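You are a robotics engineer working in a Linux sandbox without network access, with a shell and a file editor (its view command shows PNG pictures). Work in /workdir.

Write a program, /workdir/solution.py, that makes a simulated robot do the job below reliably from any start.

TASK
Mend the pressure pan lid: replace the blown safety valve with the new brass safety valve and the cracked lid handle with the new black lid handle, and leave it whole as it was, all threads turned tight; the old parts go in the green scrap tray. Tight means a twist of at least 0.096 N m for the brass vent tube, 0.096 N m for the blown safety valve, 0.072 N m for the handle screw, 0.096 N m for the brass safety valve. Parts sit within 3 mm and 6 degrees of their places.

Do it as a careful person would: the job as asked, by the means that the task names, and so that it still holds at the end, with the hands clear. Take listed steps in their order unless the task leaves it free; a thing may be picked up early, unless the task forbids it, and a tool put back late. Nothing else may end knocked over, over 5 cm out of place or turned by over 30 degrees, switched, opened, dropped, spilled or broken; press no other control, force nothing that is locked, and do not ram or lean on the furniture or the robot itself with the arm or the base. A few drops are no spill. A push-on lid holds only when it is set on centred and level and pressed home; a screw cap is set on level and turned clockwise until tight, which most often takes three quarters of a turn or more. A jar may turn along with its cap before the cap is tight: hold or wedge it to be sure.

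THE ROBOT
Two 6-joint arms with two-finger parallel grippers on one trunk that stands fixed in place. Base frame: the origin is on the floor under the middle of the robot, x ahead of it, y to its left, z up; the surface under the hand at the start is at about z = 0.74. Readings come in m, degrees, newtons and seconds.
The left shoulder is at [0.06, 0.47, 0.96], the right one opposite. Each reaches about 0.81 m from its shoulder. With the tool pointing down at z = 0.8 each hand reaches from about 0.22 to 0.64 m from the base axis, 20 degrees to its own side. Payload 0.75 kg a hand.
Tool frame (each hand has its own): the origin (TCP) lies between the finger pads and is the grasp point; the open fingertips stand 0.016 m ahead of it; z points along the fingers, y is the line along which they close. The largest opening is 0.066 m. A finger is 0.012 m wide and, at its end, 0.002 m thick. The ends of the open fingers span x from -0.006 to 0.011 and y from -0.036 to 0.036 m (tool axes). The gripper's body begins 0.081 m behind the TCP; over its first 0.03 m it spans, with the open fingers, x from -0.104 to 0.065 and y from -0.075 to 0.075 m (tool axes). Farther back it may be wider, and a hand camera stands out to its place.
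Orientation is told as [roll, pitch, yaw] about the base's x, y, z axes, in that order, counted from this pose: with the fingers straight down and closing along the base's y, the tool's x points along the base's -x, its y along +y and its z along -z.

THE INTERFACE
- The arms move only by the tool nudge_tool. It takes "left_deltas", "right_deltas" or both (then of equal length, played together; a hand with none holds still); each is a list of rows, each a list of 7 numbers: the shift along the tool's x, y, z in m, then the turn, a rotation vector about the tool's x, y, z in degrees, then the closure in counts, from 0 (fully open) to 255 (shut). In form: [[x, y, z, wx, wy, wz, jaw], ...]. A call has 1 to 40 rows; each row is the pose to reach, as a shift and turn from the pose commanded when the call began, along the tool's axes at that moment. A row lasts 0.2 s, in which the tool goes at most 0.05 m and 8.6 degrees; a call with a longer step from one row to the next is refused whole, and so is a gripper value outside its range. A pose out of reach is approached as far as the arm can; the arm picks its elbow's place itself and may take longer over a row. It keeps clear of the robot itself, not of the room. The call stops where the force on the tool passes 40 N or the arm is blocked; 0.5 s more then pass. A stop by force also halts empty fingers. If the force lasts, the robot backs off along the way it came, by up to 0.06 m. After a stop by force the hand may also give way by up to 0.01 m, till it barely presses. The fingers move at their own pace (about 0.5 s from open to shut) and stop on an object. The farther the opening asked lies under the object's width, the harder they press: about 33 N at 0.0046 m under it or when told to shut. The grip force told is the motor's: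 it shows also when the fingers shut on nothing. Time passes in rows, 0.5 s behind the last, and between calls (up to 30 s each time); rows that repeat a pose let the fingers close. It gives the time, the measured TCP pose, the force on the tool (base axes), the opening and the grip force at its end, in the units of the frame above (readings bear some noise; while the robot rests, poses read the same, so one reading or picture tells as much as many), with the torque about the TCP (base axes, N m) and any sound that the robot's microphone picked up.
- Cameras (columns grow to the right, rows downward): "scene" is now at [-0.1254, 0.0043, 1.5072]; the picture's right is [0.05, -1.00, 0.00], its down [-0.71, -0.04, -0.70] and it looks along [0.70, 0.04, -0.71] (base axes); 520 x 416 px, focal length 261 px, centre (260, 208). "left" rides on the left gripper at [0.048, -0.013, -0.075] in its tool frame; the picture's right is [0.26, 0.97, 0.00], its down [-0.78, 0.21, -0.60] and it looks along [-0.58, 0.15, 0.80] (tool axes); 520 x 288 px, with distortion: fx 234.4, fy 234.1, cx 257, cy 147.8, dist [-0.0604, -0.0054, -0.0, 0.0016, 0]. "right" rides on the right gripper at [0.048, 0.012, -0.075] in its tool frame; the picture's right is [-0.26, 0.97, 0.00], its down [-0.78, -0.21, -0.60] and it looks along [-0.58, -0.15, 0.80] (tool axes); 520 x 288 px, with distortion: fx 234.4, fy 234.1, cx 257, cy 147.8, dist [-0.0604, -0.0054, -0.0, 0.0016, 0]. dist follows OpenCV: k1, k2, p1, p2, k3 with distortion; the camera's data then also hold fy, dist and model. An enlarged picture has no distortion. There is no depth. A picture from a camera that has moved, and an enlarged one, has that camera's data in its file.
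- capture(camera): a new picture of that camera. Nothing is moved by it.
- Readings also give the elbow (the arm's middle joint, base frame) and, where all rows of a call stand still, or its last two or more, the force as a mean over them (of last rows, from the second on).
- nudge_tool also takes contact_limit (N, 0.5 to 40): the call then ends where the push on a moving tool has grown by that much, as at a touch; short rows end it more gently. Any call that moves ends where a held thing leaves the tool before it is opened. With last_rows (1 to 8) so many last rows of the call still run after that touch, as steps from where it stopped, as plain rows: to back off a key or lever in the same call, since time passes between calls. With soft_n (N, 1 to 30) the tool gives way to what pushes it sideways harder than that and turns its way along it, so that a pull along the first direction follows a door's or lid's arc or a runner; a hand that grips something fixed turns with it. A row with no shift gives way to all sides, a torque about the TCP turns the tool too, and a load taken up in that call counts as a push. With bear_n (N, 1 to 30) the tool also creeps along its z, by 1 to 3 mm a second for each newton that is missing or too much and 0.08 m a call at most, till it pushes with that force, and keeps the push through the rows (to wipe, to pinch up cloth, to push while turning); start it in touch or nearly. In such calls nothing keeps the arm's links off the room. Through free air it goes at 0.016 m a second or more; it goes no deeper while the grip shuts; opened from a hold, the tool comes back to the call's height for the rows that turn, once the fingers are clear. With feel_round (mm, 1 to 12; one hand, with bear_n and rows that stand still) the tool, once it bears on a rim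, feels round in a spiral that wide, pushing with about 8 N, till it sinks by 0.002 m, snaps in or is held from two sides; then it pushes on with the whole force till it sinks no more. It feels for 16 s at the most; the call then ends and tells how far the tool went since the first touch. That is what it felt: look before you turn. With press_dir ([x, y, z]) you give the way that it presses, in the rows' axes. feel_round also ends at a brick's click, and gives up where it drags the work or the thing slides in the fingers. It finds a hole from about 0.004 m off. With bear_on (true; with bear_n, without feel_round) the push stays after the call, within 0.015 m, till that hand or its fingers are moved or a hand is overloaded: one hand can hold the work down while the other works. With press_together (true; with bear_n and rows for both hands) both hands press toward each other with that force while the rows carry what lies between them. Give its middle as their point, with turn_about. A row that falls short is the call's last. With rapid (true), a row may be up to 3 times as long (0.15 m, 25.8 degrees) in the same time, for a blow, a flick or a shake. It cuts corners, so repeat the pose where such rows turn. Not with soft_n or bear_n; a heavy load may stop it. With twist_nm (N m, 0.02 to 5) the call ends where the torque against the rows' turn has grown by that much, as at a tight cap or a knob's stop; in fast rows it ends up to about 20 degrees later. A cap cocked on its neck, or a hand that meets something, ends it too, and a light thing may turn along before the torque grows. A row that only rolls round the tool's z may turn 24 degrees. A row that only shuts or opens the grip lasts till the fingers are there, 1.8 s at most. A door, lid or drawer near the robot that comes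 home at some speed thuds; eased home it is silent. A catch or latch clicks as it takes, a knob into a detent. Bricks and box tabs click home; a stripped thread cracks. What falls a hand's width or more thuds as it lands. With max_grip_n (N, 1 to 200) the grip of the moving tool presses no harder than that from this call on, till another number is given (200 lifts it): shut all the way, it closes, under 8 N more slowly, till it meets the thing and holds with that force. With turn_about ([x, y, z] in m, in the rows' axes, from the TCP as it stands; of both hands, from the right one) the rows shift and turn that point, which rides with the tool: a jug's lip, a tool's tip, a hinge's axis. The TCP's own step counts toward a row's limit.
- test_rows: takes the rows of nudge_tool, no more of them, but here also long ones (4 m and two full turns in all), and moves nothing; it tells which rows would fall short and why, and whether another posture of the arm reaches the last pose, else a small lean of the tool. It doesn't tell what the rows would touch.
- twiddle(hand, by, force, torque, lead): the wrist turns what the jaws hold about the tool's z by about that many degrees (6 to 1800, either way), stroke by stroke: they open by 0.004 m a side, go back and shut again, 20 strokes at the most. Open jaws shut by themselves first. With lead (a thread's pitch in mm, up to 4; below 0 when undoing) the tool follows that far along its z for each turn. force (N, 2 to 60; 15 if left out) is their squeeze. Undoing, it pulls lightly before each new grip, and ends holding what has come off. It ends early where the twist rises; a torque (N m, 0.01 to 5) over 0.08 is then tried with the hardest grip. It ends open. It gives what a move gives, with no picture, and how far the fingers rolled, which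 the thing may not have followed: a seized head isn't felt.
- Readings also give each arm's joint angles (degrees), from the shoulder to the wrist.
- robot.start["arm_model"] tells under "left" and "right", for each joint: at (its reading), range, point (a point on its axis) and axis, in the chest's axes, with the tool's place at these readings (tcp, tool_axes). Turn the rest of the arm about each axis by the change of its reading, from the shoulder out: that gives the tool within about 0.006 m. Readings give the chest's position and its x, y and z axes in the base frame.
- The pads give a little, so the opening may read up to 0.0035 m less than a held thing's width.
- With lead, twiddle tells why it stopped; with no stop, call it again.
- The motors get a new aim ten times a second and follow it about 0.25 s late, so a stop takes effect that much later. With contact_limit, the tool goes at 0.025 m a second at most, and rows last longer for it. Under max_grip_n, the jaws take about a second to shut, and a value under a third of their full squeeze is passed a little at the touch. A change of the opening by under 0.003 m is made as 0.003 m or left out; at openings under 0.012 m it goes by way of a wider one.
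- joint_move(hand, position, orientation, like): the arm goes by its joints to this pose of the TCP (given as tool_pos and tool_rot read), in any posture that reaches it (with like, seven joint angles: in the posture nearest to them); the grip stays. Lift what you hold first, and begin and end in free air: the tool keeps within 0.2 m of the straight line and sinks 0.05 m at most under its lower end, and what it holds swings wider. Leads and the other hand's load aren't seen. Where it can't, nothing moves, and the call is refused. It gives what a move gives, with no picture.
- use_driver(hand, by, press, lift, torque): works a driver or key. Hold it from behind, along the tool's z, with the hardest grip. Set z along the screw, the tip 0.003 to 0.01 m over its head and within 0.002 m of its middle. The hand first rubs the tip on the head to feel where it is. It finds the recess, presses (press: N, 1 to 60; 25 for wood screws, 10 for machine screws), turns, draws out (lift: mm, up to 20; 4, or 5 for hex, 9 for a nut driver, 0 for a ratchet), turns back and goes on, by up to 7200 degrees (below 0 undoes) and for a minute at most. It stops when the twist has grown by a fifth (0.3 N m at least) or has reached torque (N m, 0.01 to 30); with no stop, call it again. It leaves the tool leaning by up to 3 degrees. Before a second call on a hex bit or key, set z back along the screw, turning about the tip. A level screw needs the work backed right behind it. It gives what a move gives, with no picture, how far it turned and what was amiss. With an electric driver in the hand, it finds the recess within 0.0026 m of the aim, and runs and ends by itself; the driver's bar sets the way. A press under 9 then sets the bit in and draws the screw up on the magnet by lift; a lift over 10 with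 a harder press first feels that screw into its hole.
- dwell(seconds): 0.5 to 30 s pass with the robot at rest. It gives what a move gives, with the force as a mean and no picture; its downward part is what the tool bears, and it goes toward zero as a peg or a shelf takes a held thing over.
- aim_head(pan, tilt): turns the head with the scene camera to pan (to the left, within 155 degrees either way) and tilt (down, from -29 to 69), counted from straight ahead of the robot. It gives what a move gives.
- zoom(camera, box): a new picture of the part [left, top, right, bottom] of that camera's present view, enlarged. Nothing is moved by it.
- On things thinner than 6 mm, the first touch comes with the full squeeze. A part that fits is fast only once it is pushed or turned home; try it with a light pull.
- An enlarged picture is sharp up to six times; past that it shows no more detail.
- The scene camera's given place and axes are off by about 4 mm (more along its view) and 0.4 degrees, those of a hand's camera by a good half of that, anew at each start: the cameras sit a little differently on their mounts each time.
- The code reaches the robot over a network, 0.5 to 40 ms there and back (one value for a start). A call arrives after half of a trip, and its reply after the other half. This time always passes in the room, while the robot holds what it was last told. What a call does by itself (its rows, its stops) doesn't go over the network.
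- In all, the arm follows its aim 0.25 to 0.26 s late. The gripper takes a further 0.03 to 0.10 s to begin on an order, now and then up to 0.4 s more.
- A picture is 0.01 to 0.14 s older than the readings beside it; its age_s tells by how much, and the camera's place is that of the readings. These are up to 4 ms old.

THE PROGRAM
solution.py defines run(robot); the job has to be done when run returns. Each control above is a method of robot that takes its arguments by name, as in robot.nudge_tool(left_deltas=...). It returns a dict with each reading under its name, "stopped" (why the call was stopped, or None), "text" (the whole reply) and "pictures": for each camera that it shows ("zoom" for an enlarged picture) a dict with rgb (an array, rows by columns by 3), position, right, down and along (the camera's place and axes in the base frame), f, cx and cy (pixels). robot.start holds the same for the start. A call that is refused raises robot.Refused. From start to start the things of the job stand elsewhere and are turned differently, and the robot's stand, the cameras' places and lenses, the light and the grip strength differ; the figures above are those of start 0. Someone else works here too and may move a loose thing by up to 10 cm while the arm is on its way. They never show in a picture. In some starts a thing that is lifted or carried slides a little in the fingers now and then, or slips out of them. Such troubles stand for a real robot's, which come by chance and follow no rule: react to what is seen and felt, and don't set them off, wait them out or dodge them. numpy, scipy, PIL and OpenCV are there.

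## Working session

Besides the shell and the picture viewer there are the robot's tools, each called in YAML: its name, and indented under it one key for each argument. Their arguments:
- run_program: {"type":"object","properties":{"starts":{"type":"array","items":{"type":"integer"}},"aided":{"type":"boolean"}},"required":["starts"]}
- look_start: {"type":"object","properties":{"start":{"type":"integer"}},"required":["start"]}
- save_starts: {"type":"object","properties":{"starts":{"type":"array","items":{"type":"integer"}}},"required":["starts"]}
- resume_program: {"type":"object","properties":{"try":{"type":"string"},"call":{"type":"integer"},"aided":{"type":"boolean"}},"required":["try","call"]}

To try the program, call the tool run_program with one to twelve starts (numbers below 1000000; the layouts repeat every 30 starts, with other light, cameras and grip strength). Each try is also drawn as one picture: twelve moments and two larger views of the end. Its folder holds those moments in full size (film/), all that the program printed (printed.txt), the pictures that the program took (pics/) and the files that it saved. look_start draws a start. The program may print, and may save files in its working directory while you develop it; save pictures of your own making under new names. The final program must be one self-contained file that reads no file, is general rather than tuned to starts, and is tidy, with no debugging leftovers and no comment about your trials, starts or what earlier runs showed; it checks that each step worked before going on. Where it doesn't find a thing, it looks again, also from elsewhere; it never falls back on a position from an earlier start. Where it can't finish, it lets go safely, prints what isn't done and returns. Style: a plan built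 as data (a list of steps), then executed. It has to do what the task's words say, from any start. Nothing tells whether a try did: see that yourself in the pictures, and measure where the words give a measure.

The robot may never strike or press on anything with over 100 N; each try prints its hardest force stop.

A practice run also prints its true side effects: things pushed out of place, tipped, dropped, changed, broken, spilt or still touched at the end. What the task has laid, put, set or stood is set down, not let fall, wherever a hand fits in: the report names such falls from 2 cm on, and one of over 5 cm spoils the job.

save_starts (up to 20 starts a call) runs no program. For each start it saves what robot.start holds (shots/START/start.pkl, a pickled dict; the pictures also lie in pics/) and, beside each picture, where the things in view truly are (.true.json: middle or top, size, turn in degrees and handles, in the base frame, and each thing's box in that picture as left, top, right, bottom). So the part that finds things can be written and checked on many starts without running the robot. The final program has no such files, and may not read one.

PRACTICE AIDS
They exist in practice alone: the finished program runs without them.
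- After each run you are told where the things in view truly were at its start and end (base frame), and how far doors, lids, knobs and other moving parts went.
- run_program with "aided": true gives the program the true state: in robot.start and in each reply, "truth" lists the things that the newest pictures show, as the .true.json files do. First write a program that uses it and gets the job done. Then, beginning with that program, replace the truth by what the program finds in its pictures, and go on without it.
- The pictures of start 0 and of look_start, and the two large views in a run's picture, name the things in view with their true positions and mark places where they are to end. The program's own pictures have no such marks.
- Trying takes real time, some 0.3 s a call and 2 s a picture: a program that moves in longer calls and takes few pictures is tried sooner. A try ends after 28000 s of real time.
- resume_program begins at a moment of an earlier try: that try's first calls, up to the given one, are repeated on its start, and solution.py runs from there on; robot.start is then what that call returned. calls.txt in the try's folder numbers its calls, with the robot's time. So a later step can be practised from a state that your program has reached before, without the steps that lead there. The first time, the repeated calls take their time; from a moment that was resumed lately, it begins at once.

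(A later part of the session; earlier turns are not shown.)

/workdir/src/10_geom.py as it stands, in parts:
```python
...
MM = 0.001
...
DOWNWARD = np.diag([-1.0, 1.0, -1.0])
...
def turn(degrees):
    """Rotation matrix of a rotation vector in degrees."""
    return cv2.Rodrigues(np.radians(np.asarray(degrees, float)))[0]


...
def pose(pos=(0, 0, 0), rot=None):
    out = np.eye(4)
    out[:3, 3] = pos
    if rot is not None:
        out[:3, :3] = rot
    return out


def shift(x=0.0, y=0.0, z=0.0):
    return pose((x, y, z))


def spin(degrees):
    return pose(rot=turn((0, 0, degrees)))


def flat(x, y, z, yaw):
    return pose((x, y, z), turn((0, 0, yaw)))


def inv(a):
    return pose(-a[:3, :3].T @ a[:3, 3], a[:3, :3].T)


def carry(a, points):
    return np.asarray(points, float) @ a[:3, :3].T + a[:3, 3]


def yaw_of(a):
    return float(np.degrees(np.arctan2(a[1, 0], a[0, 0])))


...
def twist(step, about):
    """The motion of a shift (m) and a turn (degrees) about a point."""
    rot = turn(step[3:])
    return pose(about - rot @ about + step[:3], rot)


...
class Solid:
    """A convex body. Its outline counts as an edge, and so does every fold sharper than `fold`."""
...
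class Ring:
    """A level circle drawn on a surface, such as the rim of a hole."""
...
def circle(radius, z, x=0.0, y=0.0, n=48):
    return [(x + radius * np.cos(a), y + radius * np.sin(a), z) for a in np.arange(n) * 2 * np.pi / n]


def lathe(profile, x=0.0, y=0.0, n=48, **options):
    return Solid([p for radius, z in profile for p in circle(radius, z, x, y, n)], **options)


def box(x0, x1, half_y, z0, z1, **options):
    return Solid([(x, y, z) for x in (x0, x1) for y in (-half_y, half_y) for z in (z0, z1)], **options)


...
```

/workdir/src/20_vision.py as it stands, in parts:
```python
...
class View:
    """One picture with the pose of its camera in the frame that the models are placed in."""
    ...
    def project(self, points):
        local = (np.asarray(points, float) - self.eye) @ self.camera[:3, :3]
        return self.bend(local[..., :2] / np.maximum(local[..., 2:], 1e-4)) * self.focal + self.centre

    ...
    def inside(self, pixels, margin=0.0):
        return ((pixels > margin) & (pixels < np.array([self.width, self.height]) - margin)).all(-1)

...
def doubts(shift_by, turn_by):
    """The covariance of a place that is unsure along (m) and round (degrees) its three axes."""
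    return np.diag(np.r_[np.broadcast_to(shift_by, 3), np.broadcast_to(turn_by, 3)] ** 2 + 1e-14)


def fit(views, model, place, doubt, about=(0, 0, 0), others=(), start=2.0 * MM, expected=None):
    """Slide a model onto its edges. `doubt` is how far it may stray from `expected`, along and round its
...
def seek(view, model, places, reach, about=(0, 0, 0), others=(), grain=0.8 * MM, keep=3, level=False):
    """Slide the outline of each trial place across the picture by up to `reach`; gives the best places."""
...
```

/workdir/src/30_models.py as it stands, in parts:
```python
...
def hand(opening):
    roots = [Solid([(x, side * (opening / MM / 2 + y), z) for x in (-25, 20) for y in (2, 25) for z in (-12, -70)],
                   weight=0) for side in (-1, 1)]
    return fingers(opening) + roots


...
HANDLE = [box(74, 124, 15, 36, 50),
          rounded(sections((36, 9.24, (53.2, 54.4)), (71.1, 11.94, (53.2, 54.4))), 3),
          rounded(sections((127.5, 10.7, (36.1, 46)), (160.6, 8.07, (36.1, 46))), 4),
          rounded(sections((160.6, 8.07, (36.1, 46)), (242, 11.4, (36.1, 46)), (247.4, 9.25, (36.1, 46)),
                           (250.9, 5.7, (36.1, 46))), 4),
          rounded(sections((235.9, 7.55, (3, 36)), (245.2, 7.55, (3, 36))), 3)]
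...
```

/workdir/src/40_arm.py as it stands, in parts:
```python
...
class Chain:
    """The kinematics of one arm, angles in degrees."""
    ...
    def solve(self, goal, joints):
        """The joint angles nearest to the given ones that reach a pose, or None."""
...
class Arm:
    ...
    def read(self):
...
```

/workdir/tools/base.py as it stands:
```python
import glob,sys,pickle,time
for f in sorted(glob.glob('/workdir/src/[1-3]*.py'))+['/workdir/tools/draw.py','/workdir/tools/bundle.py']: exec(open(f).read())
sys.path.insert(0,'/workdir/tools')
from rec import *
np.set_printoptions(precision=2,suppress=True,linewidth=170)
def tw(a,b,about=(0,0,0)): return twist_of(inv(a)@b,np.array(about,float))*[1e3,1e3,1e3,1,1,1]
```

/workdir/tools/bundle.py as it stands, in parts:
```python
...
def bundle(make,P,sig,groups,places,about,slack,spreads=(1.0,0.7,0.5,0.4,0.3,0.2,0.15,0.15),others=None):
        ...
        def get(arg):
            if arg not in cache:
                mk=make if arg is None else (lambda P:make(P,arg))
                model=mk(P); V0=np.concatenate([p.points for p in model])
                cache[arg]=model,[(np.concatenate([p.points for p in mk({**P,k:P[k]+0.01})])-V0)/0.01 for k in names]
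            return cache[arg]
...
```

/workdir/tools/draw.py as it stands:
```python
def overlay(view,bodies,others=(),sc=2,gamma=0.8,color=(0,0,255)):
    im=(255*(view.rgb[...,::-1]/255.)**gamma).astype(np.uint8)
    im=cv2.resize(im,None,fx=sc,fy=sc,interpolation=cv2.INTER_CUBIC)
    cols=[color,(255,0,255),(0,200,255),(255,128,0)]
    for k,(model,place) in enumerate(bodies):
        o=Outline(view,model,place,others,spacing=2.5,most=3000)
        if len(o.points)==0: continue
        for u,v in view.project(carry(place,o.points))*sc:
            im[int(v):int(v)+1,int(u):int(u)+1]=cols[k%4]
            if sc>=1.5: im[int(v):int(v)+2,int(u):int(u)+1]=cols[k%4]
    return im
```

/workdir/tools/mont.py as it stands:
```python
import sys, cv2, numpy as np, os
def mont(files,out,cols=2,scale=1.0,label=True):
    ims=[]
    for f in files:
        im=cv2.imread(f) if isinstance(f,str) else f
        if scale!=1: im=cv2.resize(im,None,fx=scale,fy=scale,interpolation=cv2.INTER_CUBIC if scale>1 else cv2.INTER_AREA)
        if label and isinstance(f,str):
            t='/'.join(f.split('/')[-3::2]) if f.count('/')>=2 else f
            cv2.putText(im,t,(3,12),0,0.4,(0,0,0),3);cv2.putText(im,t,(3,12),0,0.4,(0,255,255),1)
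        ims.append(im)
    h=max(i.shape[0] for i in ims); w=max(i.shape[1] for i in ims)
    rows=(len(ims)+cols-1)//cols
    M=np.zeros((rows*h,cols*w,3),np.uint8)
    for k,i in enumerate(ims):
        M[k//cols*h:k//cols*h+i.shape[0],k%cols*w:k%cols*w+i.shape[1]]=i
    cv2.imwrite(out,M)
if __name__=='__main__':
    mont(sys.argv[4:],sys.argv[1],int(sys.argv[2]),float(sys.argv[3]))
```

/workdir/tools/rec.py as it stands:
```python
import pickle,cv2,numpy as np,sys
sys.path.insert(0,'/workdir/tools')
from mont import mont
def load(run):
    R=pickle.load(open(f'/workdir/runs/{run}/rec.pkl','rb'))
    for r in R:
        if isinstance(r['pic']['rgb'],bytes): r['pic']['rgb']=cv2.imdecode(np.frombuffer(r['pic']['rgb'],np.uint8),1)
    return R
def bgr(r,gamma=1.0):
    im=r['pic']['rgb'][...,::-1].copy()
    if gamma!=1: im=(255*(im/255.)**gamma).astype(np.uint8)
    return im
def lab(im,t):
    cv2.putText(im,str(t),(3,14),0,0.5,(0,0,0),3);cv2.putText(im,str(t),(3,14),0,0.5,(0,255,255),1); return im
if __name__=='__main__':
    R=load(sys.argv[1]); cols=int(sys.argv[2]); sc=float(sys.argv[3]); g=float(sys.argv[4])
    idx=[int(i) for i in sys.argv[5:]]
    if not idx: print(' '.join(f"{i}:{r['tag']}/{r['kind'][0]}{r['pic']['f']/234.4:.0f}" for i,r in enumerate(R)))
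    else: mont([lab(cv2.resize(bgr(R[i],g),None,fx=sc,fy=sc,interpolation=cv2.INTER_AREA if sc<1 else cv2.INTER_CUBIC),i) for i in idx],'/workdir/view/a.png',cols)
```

View /workdir/view/a.png

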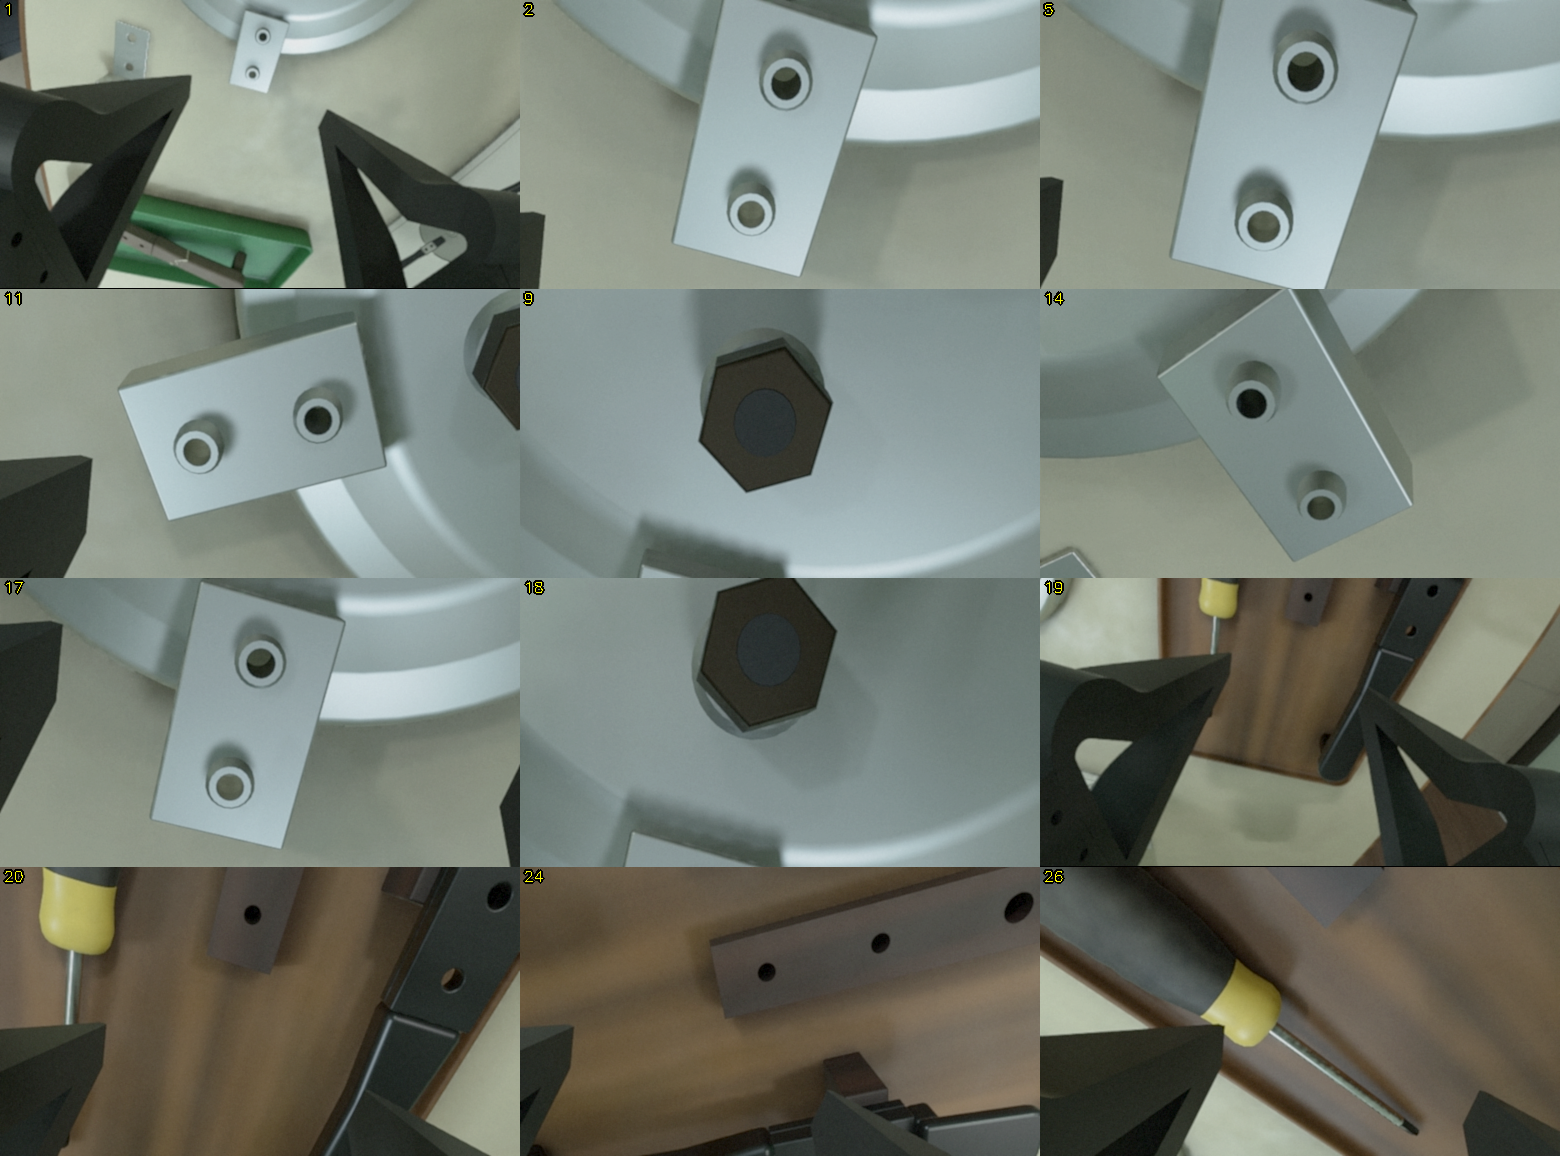

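```bash
cd /workdir && cat > tools/an13.py <<'EOF'
exec(open('/workdir/tools/base.py').read())
R=load('019_start5')
def V(r): return View(r['pic'],r['frame'])
def make(P):
    g=lambda k:P[k]
    m=[lathe([(99,0),(99,16.8)],n=96),lathe([(88,20.3),(74.6,28.6)],n=96),
       box(P['x0'],P['x1'],P['hy'],P['z0'],36),
       lathe([(P['br0'],28),(P['br1'],36)],46),
       lathe([(P['hr'],P['hz0']),(P['hr'],P['hz1'])],46,n=6),Ring(46,0,P['hz1'],P['disc'])]
    for x in (86,110): m+=[lathe([(P['p0'],36),(P['p1'],P['pz1']),(P['p2'],P['pz'])],x),Ring(x,0,P['pz'],P['ph'])]
    return m
P=dict(x0=74,x1=122,hy=14,z0=22,br0=10.5,br1=9.5,hr=10.4,hz0=36,hz1=48,disc=4.5,p0=5.2,p1=5,pz1=39,p2=4,pz=41,ph=2.7)
idx=[(1,2,3),(4,5,6),(7,8,9),(10,11,12),(13,14,15),(16,17,18)]
groups=[[V(R[i]) for i in g] for g in idx]; about=(0.09,0,0.036)
L=R[7]['L']
places=[]
for g in groups:
    m=make(P); c=seek(g[1],m,[L@spin(a) for a in(-2,0,2)],0.008,about)
    f=max((fit(g,m,p,doubts(0.003,1.5),about,expected=L) for s,p in c),key=lambda f:f.score); print(f.score,tw(L,f.place,about)); places.append(f.place)
P,places=bundle(make,P,dict(z0=4),groups,places,about,[0.003]*3+[0.5,0.5,2])
for p in places: print(tw(L,p,about))
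mont([overlay(groups[k][j],[(make(P),places[k])],sc=1) for k,j in((1,1),(3,1),(4,1),(2,2),(3,2),(5,2))],'/workdir/view/a.png',3)
EOF
python3 tools/an13.py
```

```text
0.6132503390891743 [ 1.24 -0.81 -2.96  0.17  2.92 -0.57]
0.6482854060717876 [ 0.4  -1.08 -2.31  1.13  0.79 -0.59]
0.6188566216806777 [ 0.2  -1.84 -0.76  0.17 -0.39 -1.19]
0.5501441670495214 [-0.21 -0.6   0.3   0.22 -0.12 -0.82]
0.5279450226125761 [ 1.5  -1.31 -1.46  0.74  0.41 -0.98]
0.5499687471877959 [-0.17 -1.95  0.05 -0.07  0.54 -1.11]
x0=75.39(0.02), x1=121.95(0.04), hy=13.57(0.01), z0=21.21(0.27), br0=10.50(2.00), br1=8.77(0.05), hr=10.24(0.02), hz0=37.25(0.21), hz1=48.15(0.18), disc=4.36(0.04), p0=4.61(0.03), p1=4.85(0.02), pz1=39.90(0.13), p2=4.03(0.01), pz=41.54(0.08), ph=2.59(0.01)
[-0.32 -1.18  0.14  0.51  0.46 -0.59]
[-0.12 -1.4  -0.08  0.69  0.29 -0.61]
[-0.21 -1.74  0.4   0.3   0.2  -0.92]
[-0.16 -0.84  0.57  0.12 -0.09 -0.75]
[-0.44 -0.32  0.85  0.76 -0.94 -0.52]
[-0.16 -1.96  0.18 -0.03  0.22 -0.93]
```

View /workdir/view/a.png

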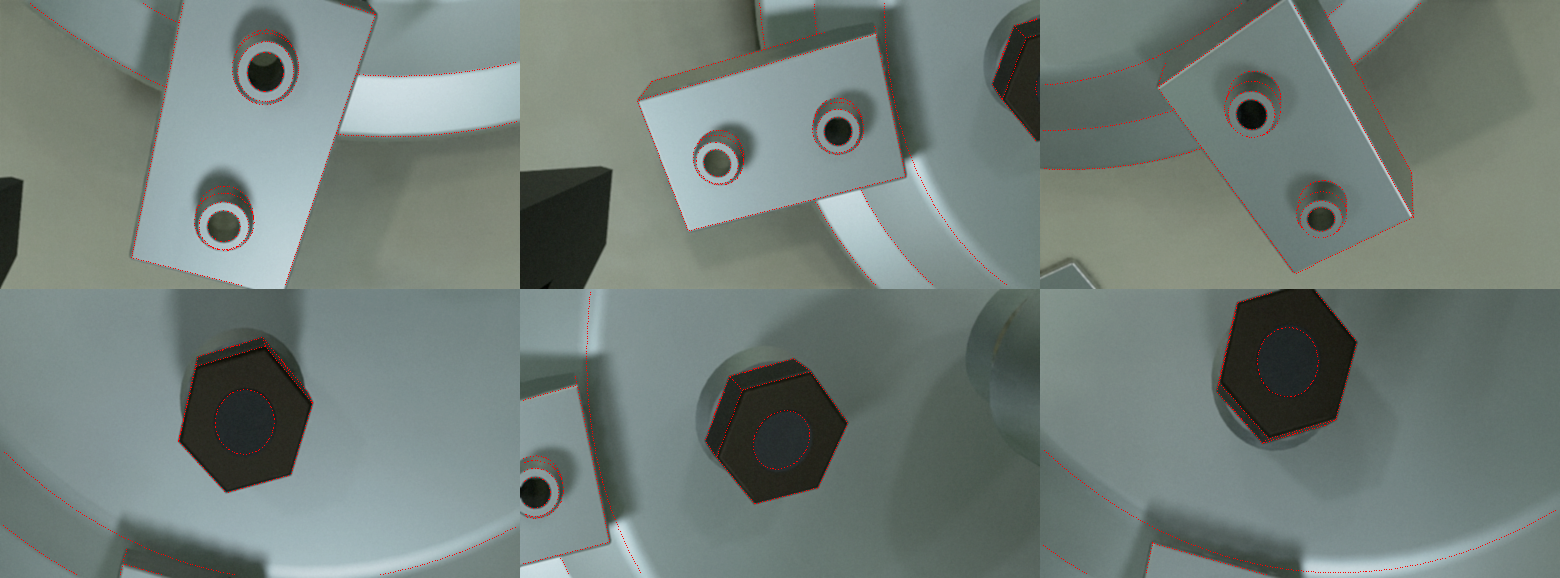

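```bash
cd /workdir && cat > tools/an14.py <<'EOF'
exec(open('/workdir/tools/base.py').read())
R=load('019_start5')
def V(r): return View(r['pic'],r['frame'])
T=flat(0.458,0.507,0.744,-2)
ims=[]
for i in (19,21,22,23,24,27,28):
    v=V(R[i]); im=bgr(R[i],0.6)
    for x in range(-140,20,20):
        for y in (-10,10):
            u=v.project(carry(T,(x*MM,y*MM,0.02))); 
            if v.inside(u): cv2.circle(im,tuple(u.astype(int)),2,(0,0,255),-1); cv2.putText(im,str(x),tuple(u.astype(int)),0,0.35,(0,255,255))
    ims.append(lab(im,i))
mont(ims,'/workdir/view/a.png',3)
EOF
python3 tools/an14.py
```

```text
(no output)
```

View /workdir/view/a.png

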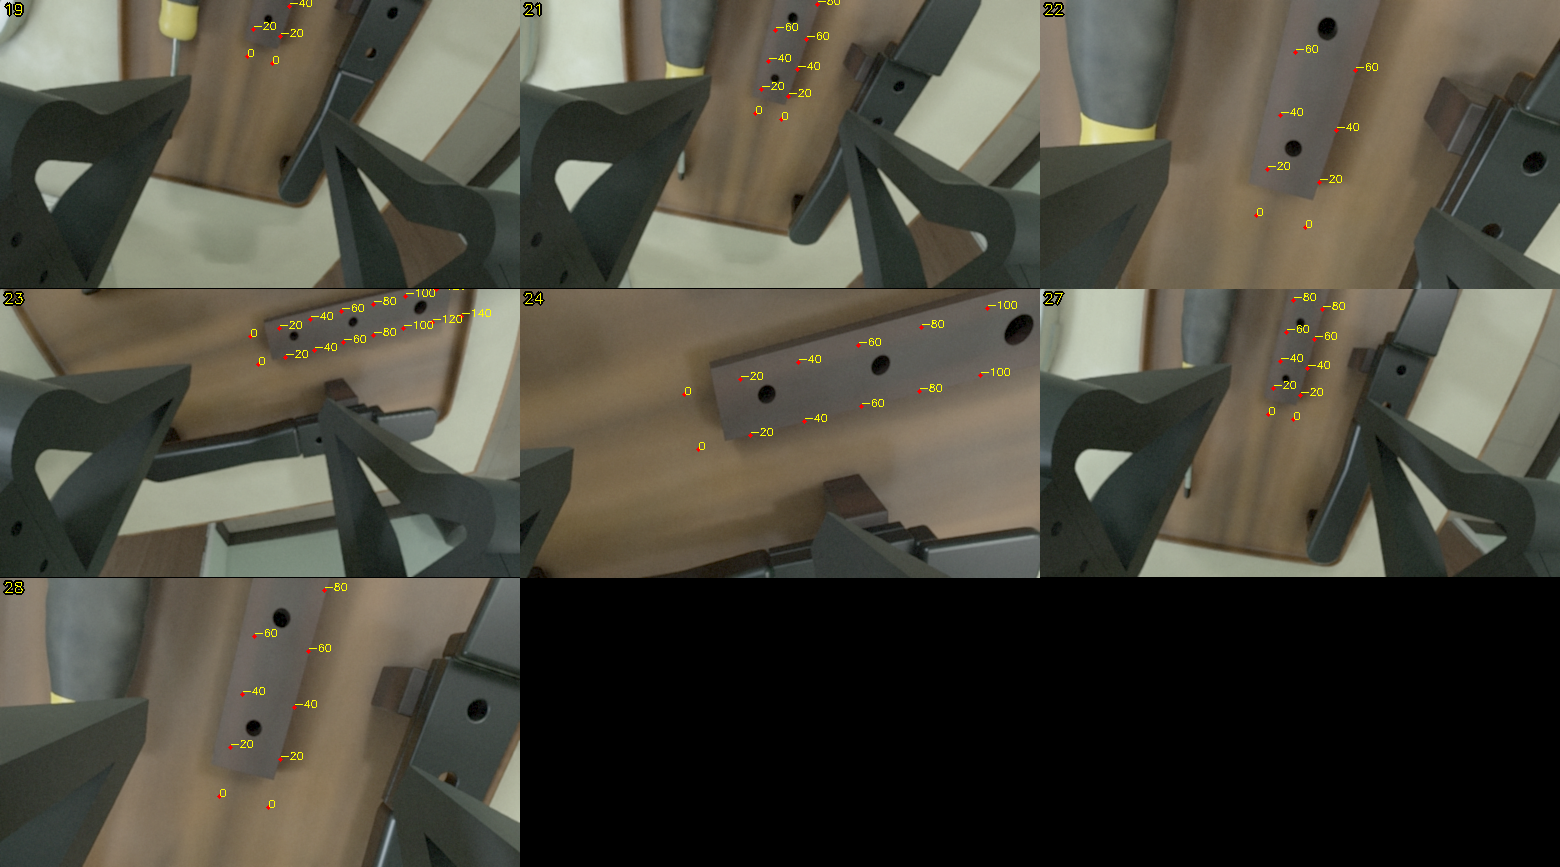

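```bash
cd /workdir && cat > tools/an14.py <<'EOF'
exec(open('/workdir/tools/base.py').read())
R=load('019_start5'); R7=load('007_start0')
def V(r): return View(r['pic'],r.get('frame'))
T=flat(0.458,0.507,0.744,-2)
def moved(model,place):
    out=[]
    for p in model:
        if isinstance(p,Ring):
            q=Ring(0,0,0,1); q.points=carry(place,p.points); q.weight=p.weight
        else:
            q=Solid(carry(place,p.points)/MM,fold=180 if not p.sharp.any() else 28,weight=p.weight)
        out.append(q)
    return out
def make(P):
    y=P['y']; z=P['z']
    m=[Solid([(x,y+s*P['hy'],h) for x in(P['x0'],P['x1']) for s in(-1,1) for h in (0,z)]),Ring(P['a'],y,z,P['ra']),Ring(P['b'],y,z,P['ra']),Ring(P['c'],y,z,P['rc'])]
    m+=[Solid([(x,P['hy0']+s*P['rw'],h) for x in(P['r0'],P['r1']) for s in(-1,1) for h in (0,36)])]
    H=HANDLE+[Ring(x,0,50,P['hh']) for x in(86,110)]
    return m+moved(H,shift(P['hx']*MM,P['hy0']*MM,0))
P=dict(y=0,z=21,hy=13,x0=-123,x1=-12,a=-28,b=-68,c=-108,ra=3,rc=4.6,hx=-144,hy0=65,hh=3.2,r0=-66,r1=-50,rw=22)
idx=[(19,20),(21,22),(23,24),(27,28)]
groups=[[V(R[i]) for i in g] for g in idx]; about=(-0.05,0.03,0.03)
T0=flat(0.44,0.405,0.744,-2); exp=[T]*4+[T0]*3
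groups+=[[V(R7[i]) for i in g] for g in ((39,40,41,42),(43,44,45,46),(47,48,49,50))]
places=[]; m=make(P); oth=[]
for g,e,i in zip(groups,exp,(19,21,23,27,39,43,47)):
    r=(R if e is T else R7)[i]; rd=r['read']
    tool=r['tool'] if 'tool' in r else pose(rd['left_tool_pos'],Rotation.from_euler('xyz',rd['left_tool_rot'],degrees=True).as_matrix()@DOWNWARD)
    o=[(hand(rd['left_opening']),tool,5*MM)]; oth.append(o)
    c=seek(g[0],m,[e@twist(np.array([0,0,0,0,0,a]),np.array(about)) for a in(-4,-2,0,2,4)],0.02,about,o)
    f=max((fit(g,m,p,doubts(0.006,2),about,o,expected=e,start=3*MM) for s,p in c),key=lambda f:f.score); print(f.score,tw(e,f.place,about)); places.append(f.place)
P,places=bundle(make,P,dict(r0=4,r1=4,rw=4,x0=5),groups,places,about,[0.003]*3+[1,1,2],spreads=(2,1.5,1,1,.7,.5,.4,.3,.2),others=oth)
for p,e in zip(places,exp): print(tw(e,p,about))
mont([overlay(groups[k][j],[(make(P),places[k])],oth[k],sc=1,gamma=0.6) for k,j in((1,1),(2,1),(2,0),(4,1),(5,1),(6,1))],'/workdir/view/a.png',3)
EOF
python3 tools/an14.py
```

```text
0.6162931530769001 [ 2.85 -1.68  3.61  2.21  1.32 -0.55]
0.49105979743645484 [ 2.19 -1.98  1.55 -0.08 -0.21 -1.1 ]
0.5938553432991428 [ 1.91 -3.49  6.22  3.64  0.83 -0.93]
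0.5838563479149377 [ 1.84 -2.14  0.98  0.11  0.04 -1.  ]
0.7158046230877209 [-3.01 -4.06 -7.14 -2.01 -1.52 -1.98]
0.38841388938274213 [ 3.71 -2.84  7.33  0.73  2.45  1.04]
0.5426138761538934 [-0.17  2.19 -1.36  0.91  0.96 -1.93]
y=0.46(0.89), z=14.33(0.09), hy=13.14(0.03), x0=-124.42(0.81), x1=-10.27(0.68), a=-28.42(0.68), b=-68.98(0.68), c=-114.57(0.69), ra=3.11(0.04), rc=4.45(0.07), hx=-142.82(0.68), hy0=66.74(0.89), hh=3.16(0.04), r0=-64.76(0.68), r1=-48.79(0.68), rw=20.45(0.05)
[ 1.47 -2.68  2.3   3.25  1.69 -0.8 ]
[ 1.23 -2.57 -0.24  0.92 -0.36 -1.2 ]
[ 0.42 -1.31 -0.26  0.6  -0.64 -1.22]
[ 0.66 -2.89 -0.99  0.69 -0.59 -1.24]
[-5.54 -5.41 -6.85 -0.78  0.82 -1.96]
[ 0.6   4.79  1.45  2.02  1.24 -1.59]
[-0.67  1.74 -3.27  1.91  1.11 -1.73]
```

View /workdir/view/a.png

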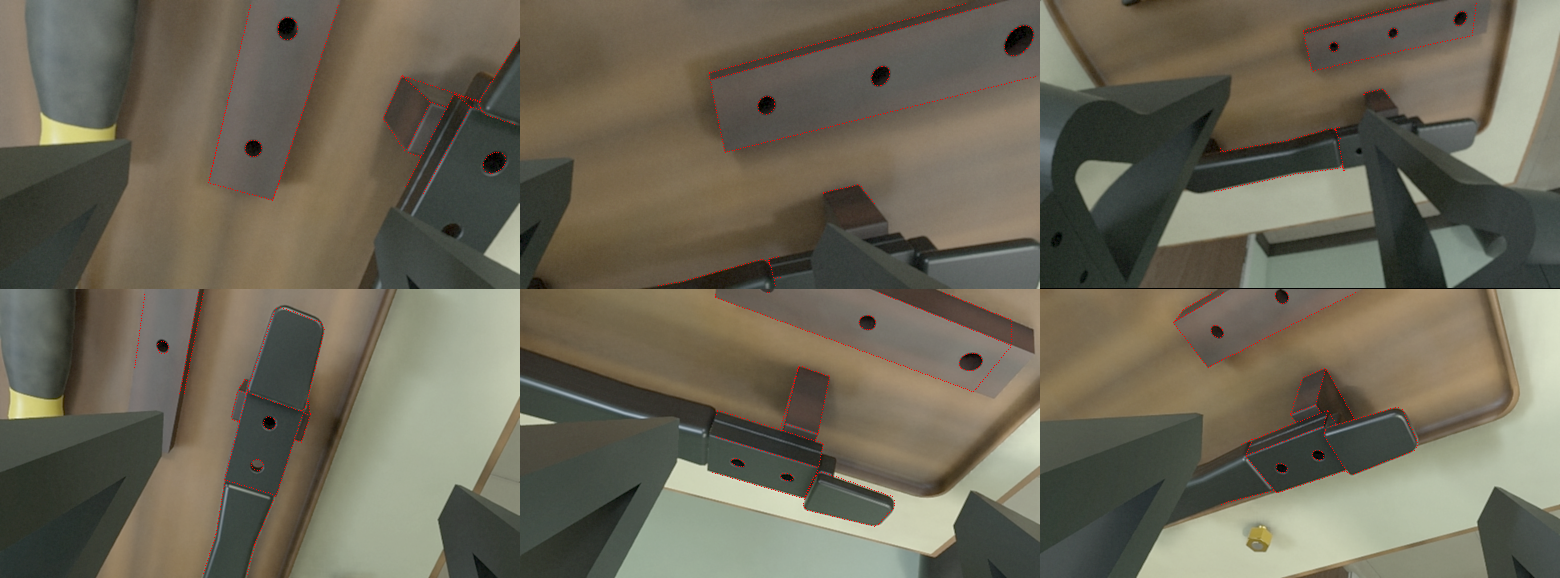

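```bash
cd /workdir && cat > tools/an15.py <<'EOF'
exec(open('/workdir/tools/base.py').read())
R=load('018_start5'); R7=load('007_start0')
def V(r): return View(r['pic'],r.get('frame'))
def make(P): return [lathe([(P['r'],0),(P['r'],P['h1']),(P['r2'],P['h'])]),Ring(0,0,P['h'],P['rr']),lathe([(P['s2'],-18),(P['s'],-17.3),(P['s'],0)],fold=60)]
P=dict(r=4.5,h1=3.1,r2=3.64,h=4,rr=2.72,s=2.5,s2=2.0)
groups=[];places=[];oth=[];ims=[]
m=make(P)
for i,tilts in((14,[(0,-13)]),(16,[(0,-13)]),(8,[(0,12)]),(10,[(0,12)])):
    r=R[i]; v=V(r); T=r['tool']; o=[(hand(0.009),T,0.5*MM)]
    pl=[T@pose((0,0,0.011),DOWNWARD@turn((a,b,0))) for a in(-4,0,4) for b in range(-20,21,5)]
    c=seek(v,m,pl,0.005,(0,0,0),o,grain=0.15*MM)
    f=max((fit([v],m,p,doubts(0.002,[5,5,0.01]),(0,0,0),o,start=0.7*MM) for s,p in c),key=lambda f:f.score); print(i,f.score,tw(T@pose(rot=DOWNWARD),f.place))
    groups.append([v]);places.append(f.place);oth.append(o)
for i,c0 in((12,(0.31,0.335)),(18,(0.36,0.335))):
    v=V(R[i]); pl=[flat(*c0,0.744,a)@pose(rot=turn((0,84,0))) for a in range(0,360,10)]
    c=seek(v,m,pl,0.025,(0,0,-0.007),grain=0.3*MM,level=True)
    f=max((fit([v],m,p,doubts(0.001,[5,5,0.01]),(0,0,-0.007),start=0.7*MM) for s,p in c),key=lambda f:f.score); print(i,f.score,f.place[:3,3],f.place[:3,2],[round(s,2) for s,p in c])
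    groups.append([v]);places.append(f.place);oth.append([])
P,places=bundle(make,P,dict(h=0,s2=0.3),groups,places,(0,0,0),[0.002]*3+[5,5,0.01],spreads=(.4,.3,.2,.15,.1,.1),others=oth)
for p,i in zip(places,(14,16,8,10)): print(tw(R[i]['tool']@pose(rot=DOWNWARD),p))
ims=[overlay(g[0],[(make(P),p)],o,sc=1) for g,p,o in zip(groups,places,oth)]
# guard
def makeg(P): return [box(P['x0'],121,P['hy'],50,52),box(121,123,P['uy'],50,P['z1']),Ring(86,0,52,P['r']),Ring(110,0,52,P['r'])]
P=dict(x0=77,hy=13,uy=16.8,z1=72,r=3.3); m=makeg(P); groups=[];places=[]
for i,c0,yaw in((20,(0.424,0.126,0.801),-86),(22,(0.421,0.126,0.838),-86),(24,(0.332,0.082,0.751),-89)):
    v=V(R[i]); e=flat(*c0,yaw)@shift(-0.1,0,-0.061); o=[(hand(R[i]['read']['left_opening']),R[i]['tool'],2*MM)]
    c=seek(v,m,[e],0.008,(0.1,0,0.052),o,grain=0.3*MM)
    f=max((fit([v],m,p,doubts(0.002,2),(0.1,0,0.052),o) for s,p in c),key=lambda f:f.score); print(i,f.score,tw(e,f.place,(0.1,0,0.052))); groups.append([v]);places.append(f.place)
P,places=bundle(makeg,P,{},groups,places,(0.1,0,0.052),[0.002]*3+[1,1,2],spreads=(.6,.4,.3,.2,.15))
ims.append(overlay(groups[0][0],[(makeg(P),places[0])],sc=1))
# valve
def makev(P): return [lathe([(P['r'],0),(P['r'],P['h'])],n=6),Ring(0,0,P['h'],P['d']),lathe([(P['s'],-P['l']),(P['s'],0)])]
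P=dict(r=10.3,h=12,d=4.4,s=4,l=7); m=makev(P); groups=[];places=[]
t=[t for r in R7[51:55] for t in r['truth'] if 'brass safety' in t['name']][0]; print(t)
for i in (52,54):
    v=V(R7[i]); e=flat(*t['centre'][:2],0.747,t['yaw'])
    c=seek(v,m,[e@spin(a) for a in range(-30,30,10)],0.02,(0,0,0.006),grain=0.4*MM)
    f=max((fit([v],m,p,doubts(0.004,4),(0,0,0.006)) for s,p in c),key=lambda f:f.score); print(i,f.score,tw(e,f.place)); groups.append([v]);places.append(f.place)
P,places=bundle(makev,P,dict(r=0),groups,places,(0,0,0.006),[0.004]*3+[2,2,2],spreads=(.8,.6,.4,.3,.2,.15))
ims+=[overlay(g[0],[(makev(P),p)],sc=1) for g,p in zip(groups,places)]
mont(ims,'/workdir/view/a.png',3)
EOF
python3 tools/an15.py
```

```text
14 0.9170094698667526 [ -2.08  -1.19 -13.09   1.22  11.56  -0.11]
16 0.8912648818222806 [ -2.13  -0.79 -14.17   0.63  12.11  -0.08]
8 0.9141839104540208 [ -1.2   -1.39 -12.11  -3.53 -11.77  -0.05]
10 0.7947342773185713 [ -1.24  -0.44 -12.52   1.2  -11.7    0.1 ]
12 0.4457031921008412 [0.31 0.34 0.74] [0.85 0.51 0.1 ] [0.12, 0.11, 0.11]
18 0.6338479393456555 [0.37 0.32 0.74] [ 0.49 -0.86  0.11] [0.15, 0.15, 0.15]
r=4.46(0.06), h1=2.75(0.09), r2=3.62(0.06), rr=2.75(0.05), s=2.50(0.04), s2=1.98(0.30)
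[ -1.85  -1.1  -13.51   1.14  11.83  -0.1 ]
[ -2.15  -0.8  -14.13   0.68  11.95  -0.09]
[ -1.37  -1.32 -11.77  -1.53 -11.33   0.14]
[ -1.08  -0.37 -12.8    1.28 -11.69   0.11]
20 0.8316048415584697 [ 7.01 -2.61 -0.67 -0.59 -1.1  -1.04]
22 0.7534529638670191 [ 5.14 -2.25  0.16 -1.74  1.8  -1.15]
24 0.7472427049651742 [ 6.05 -2.22 -1.65  0.24 -0.75 -0.59]
x0=77.12(0.10), hy=13.02(0.05), uy=16.71(0.07), z1=73.16(0.36), r=3.33(0.03)
{'name': 'brass safety valve', 'centre': [0.502, 0.551, 0.749], 'size': [0.021, 0.018, 0.019], 'yaw': -84.0, 'tilt': 0, 'foot_top_z': [0.74, 0.759]}
52 0.7652263847762198 [ 4.63 -2.02 -4.27 -1.98 -0.26 -2.2 ]
54 0.7843050372065896 [10.45 -0.83  0.47 -1.51  0.18 -3.7 ]
h=11.61(0.08), d=4.70(0.04), s=3.80(0.17), l=6.33(0.18)
```

View /workdir/view/a.png

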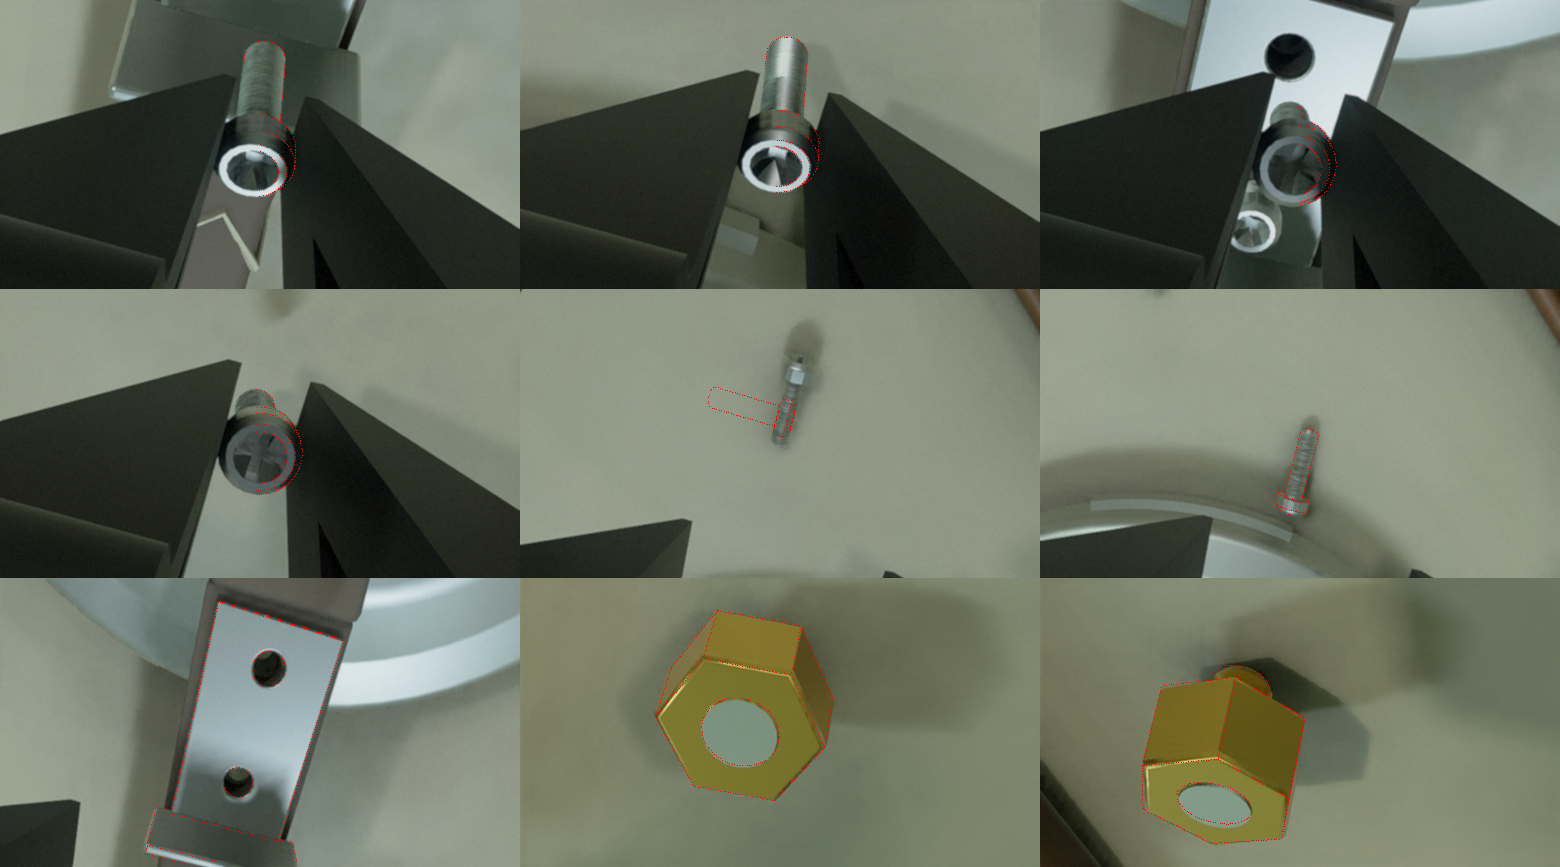

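```bash
cd /workdir && cat > tools/an16.py <<'EOF'
import glob,sys,pickle,json
for f in sorted(glob.glob('/workdir/src/[1-4]*.py')): exec(open(f).read())
np.set_printoptions(precision=2,suppress=True,linewidth=200)
def down(yaw): return turn((0,0,yaw))@DOWNWARD
for n in range(20):
    st=pickle.load(open(f'shots/{n}/start.pkl','rb'))
    T={}
    for c in('scene','left','right'):
        for t in json.load(open(f'shots/{n}/pics/000_{c}.true.json'))['things']: T[t['name']]=t
    ch=Chain(st['arm_model']['left'],pose(st['chest position']))
    lid=T['pressure pan lid']; L=flat(*lid['centre'][:2],0.74,lid['yaw'])@shift(-0.0115,0,0)
    q=ch.solve(L@pose((0.086,0,0.068),down(0)),np.array([45,40,80,0,60,-45.]))
    p=carry(L,(0.086,0,0)); tr=T['repair tray']; sc=T['green scrap tray']; v=T.get('brass safety valve'); h=T['black lid handle']
    R=flat(*tr['centre'][:2],0.744,tr['yaw']+90); Hn=inv(R)@flat(*h['centre'],h['yaw'])
    print(n,'lid',L[:2,3],lid['yaw'],'d',round(np.hypot(p[0]-0.06,p[1]-0.47),3),'elb',None if q is None else round(q[2]),'tray',tr['centre'][:2],tr['yaw']+90,'h',(Hn[:2,3]*1e3).round(),round(yaw_of(Hn)),'scrap',sc['centre'][:2],sc['yaw']+90,'valve',None if v is None else ((carry(inv(R),v['centre'])*1e3).round(),v['tilt']),st['chest position'][2],[k for k in T if k not in('pressure pan lid','black lid handle','steel hand guard','small whistle weight','handle screw','cracked lid handle','scrap tray','green scrap tray','cross screwdriver','repair tray','brass safety valve','brass vent tube','blown safety valve','pan lid leaflet')])
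EOF
python3 tools/an16.py; python3 tools/mont.py view/a.png 3 1 shots/{3,4,8,10,13,17}/pics/000_scene.png
```

```text
0 lid [0.44 0.14] -87.0 d 0.564 elb 53 tray [0.44, 0.405] -2.0 h [-0. 64.] 0 scrap [0.463, -0.25] 11.0 valve None 0.96 []Traceback (most recent call last):
  File "/workdir/tools/an16.py", line 13, in <module>
    p=carry(L,(0.086,0,0)); tr=T['repair tray']; sc=T['green scrap tray']; v=T.get('brass safety valve'); h=T['black lid handle']
                               ~^^^^^^^^^^^^^^^
KeyError: 'repair tray'
```

View /workdir/view/a.png

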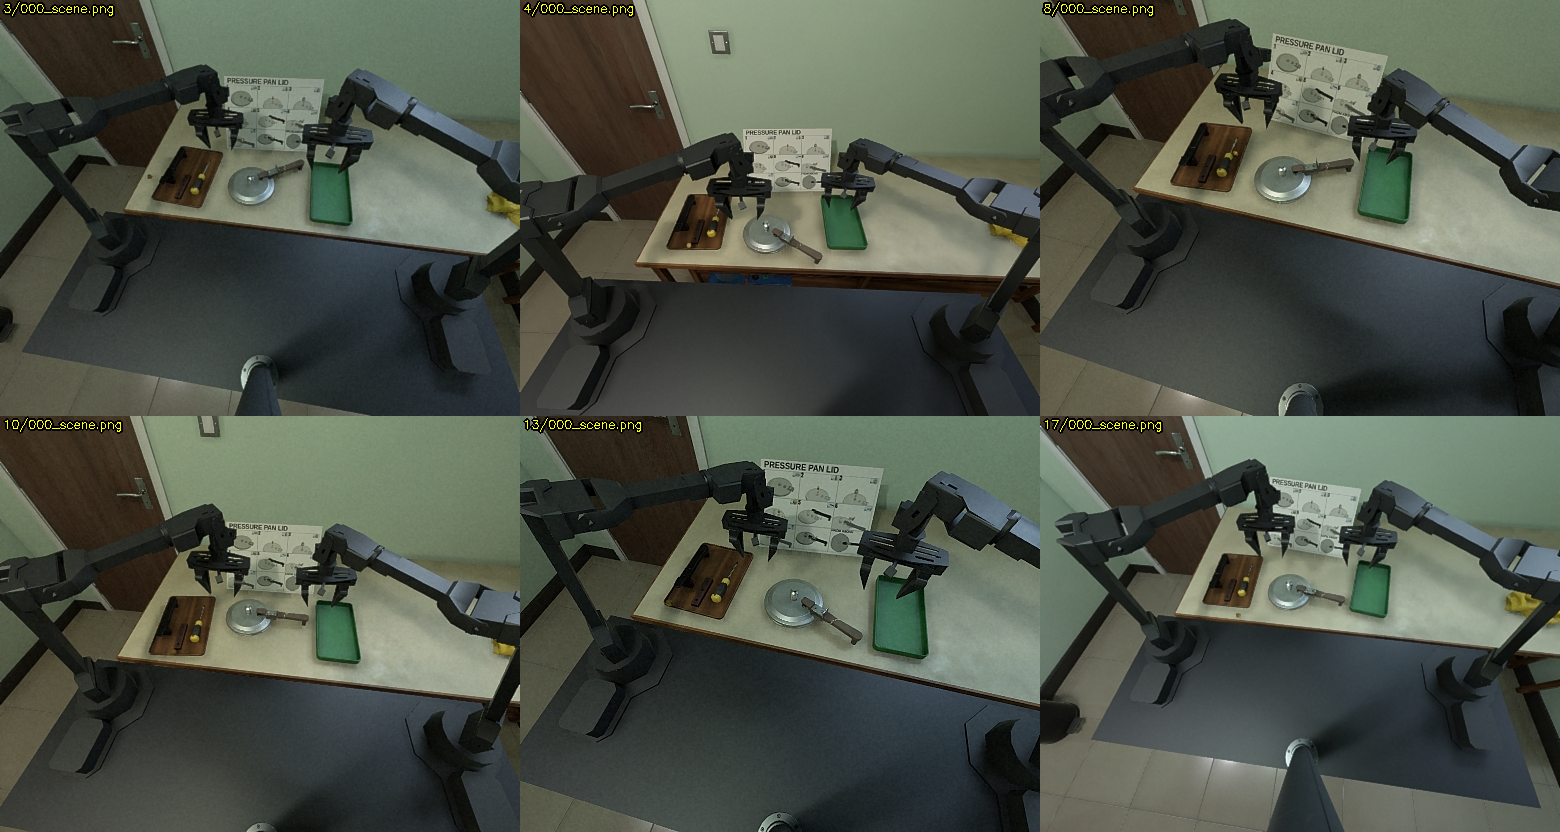

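```bash
cd /workdir && sed -i "s/tr=T\['repair tray'\]/tr=T.get('repair tray') or dict(centre=list((flat(*T['black lid handle']['centre'],T['black lid handle']['yaw'])@shift(0,-0.065,0))[:3,3].round(3)),yaw=T['black lid handle']['yaw']-90)/; s/tr\['centre'\]\[:2\],tr\['yaw'\]+90,'h'/np.array(tr['centre'][:2]),tr['yaw']+90,'h'/" tools/an16.py && python3 tools/an16.py | sed 's/array//g; s/  */ /g'; ls runs/004_start1; python3 tools/rec.py 004_start1 1 1 1 2>&1 | head -c 600
```

```text
0 lid [0.44 0.14] -87.0 d 0.564 elb 53 tray [0.44 0.41] -2.0 h [-0. 64.] 0 scrap [0.463, -0.25] 11.0 valve None 0.96 []
1 lid [0.49 0.09] -119.0 d 0.596 elb 29 tray [0.48 0.38] 7.0 h [-0. 65.] 0 scrap [0.469, -0.243] 3.0 valve None 0.96 []
2 lid [0.45 0.11] -117.0 d 0.56 elb 55 tray [0.45 0.41] -3.0 h [-0. 65.] 0 scrap [0.442, -0.237] 8.0 valve (([-182., -98., 5.]), 0) 0.9601 []
3 lid [0.42 0.12] -57.0 d 0.586 elb 39 tray [0.45 0.41] -4.0 h [ 0. 65.] 0 scrap [0.433, -0.207] -1.0 valve (([-53., 169., 5.]), 90) 0.9599 []
4 lid [0.45 0.08] -122.0 d 0.58 elb 44 tray [0.51 0.37] 2.0 h [ 0. 65.] 0 scrap [0.53, -0.251] 1.0 valve (([-144., 14., 9.]), 44) 0.9602 []
5 lid [0.42 0.22] -87.0 d 0.494 elb 81 tray [0.46 0.51] -2.0 h [-0. 65.] 0 scrap [0.437, -0.151] 3.0 valve (([-144., -82., 9.]), 0) 0.9601 []
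6 lid [0.47 0.09] -109.0 d 0.599 elb 26 tray [0.44 0.37] 6.0 h [-0. 65.] 0 scrap [0.426, -0.296] -4.0 valve (([-130., 23., 9.]), 0) 0.96 []
7 lid [0.43 0.06] -119.0 d 0.583 elb 41 tray [0.4 0.34] 0.0 h [ 0. 65.] 0 scrap [0.425, -0.293] 0.0 valve (([ 5., 132., 5.]), 0) 0.9599 []
8 lid [0.4 0.22] -65.0 d 0.499 elb 79 tray [0.45 0.51] 5.0 h [-1. 65.] 1 scrap [0.472, -0.132] 0.0 valve (([ 8., -82., 14.]), 134) 0.96 []
9 lid [0.47 0.19] -70.0 d 0.565 elb 52 tray [0.5 0.45] -1.0 h [-1. 65.] 0 scrap [0.487, -0.151] 0.0 valve (([-54., 125., 5.]), 90) 0.9599 []
10 lid [0.5 0.14] -92.0 d 0.6 elb 23 tray [0.43 0.41] 6.0 h [ 1. 65.] 0 scrap [0.466, -0.228] -1.0 valve (([-157., 4., 18.]), 0) 0.96 []
11 lid [0.47 0.17] -97.0 d 0.561 elb 54 tray [0.54 0.45] 1.0 h [ 0. 65.] 0 scrap [0.545, -0.19] 0.0 valve None 0.9599 []
12 lid [0.52 0.14] -126.0 d 0.57 elb 50 tray [0.56 0.42] 1.0 h [-1. 65.] 0 scrap [0.531, -0.251] -10.0 valve (([-201., -59., 5.]), 0) 0.96 []
13 lid [0.42 0.1 ] -115.0 d 0.547 elb 61 tray [0.45 0.42] -3.0 h [ 1. 65.] 0 scrap [0.449, -0.248] 1.0 valve (([-157., 78., 18.]), 0) 0.9599 []
14 lid [0.44 0.24] -104.0 d 0.481 elb 85 tray [0.45 0.51] -7.0 h [ 0. 65.] 0 scrap [0.431, -0.152] 5.0 valve (([74., -4., 9.]), 0) 0.9598 []
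15 lid [0.5 0.22] -109.0 d 0.525 elb 70 tray [0.49 0.5 ] 0.0 h [ 0. 65.] 0 scrap [0.504, -0.139] 6.0 valve (([-183., -57., 5.]), 0) 0.96 []
16 lid [0.48 0.16] -102.0 d 0.562 elb 54 tray [0.43 0.46] -2.0 h [-0. 65.] 0 scrap [0.475, -0.191] -1.0 valve (([-110., -267., 5.]), 0) 0.9601 []
17 lid [0.41 0.13] -100.0 d 0.544 elb 63 tray [0.46 0.41] 0.0 h [-1. 65.] 0 scrap [0.478, -0.244] -8.0 valve (([-200., -70., 5.]), 90) 0.96 []
18 lid [0.4 0.12] -106.0 d 0.537 elb 66 tray [0.45 0.41] 5.0 h [ 1. 64.] 0 scrap [0.424, -0.234] -3.0 valve (([-40., 126., 5.]), 90) 0.9601 []
19 lid [0.44 0.14] -84.0 d 0.574 elb 48 tray [0.45 0.39] 1.0 h [ 0. 65.] 0 scrap [0.448, -0.228] -2.0 valve None 0.96 []
calls.txt
film
film.png
pics
printed.txt
solution.py
Traceback (most recent call last):
  File "/workdir/tools/rec.py", line 16, in <module>
    R=load(sys.argv[1]); cols=int(sys.argv[2]); sc=float(sys.argv[3]); g=float(sys.argv[4])
  File "/workdir/tools/rec.py", line 5, in load
    R=pickle.load(open(f'/workdir/runs/{run}/rec.pkl','rb'))
                  ~~~~^^^^^^^^^^^^^^^^^^^^^^^^^^^^^^^^^^^^^
FileNotFoundError: [Errno 2] No such file or directory: '/workdir/runs/004_start1/rec.pkl'
```

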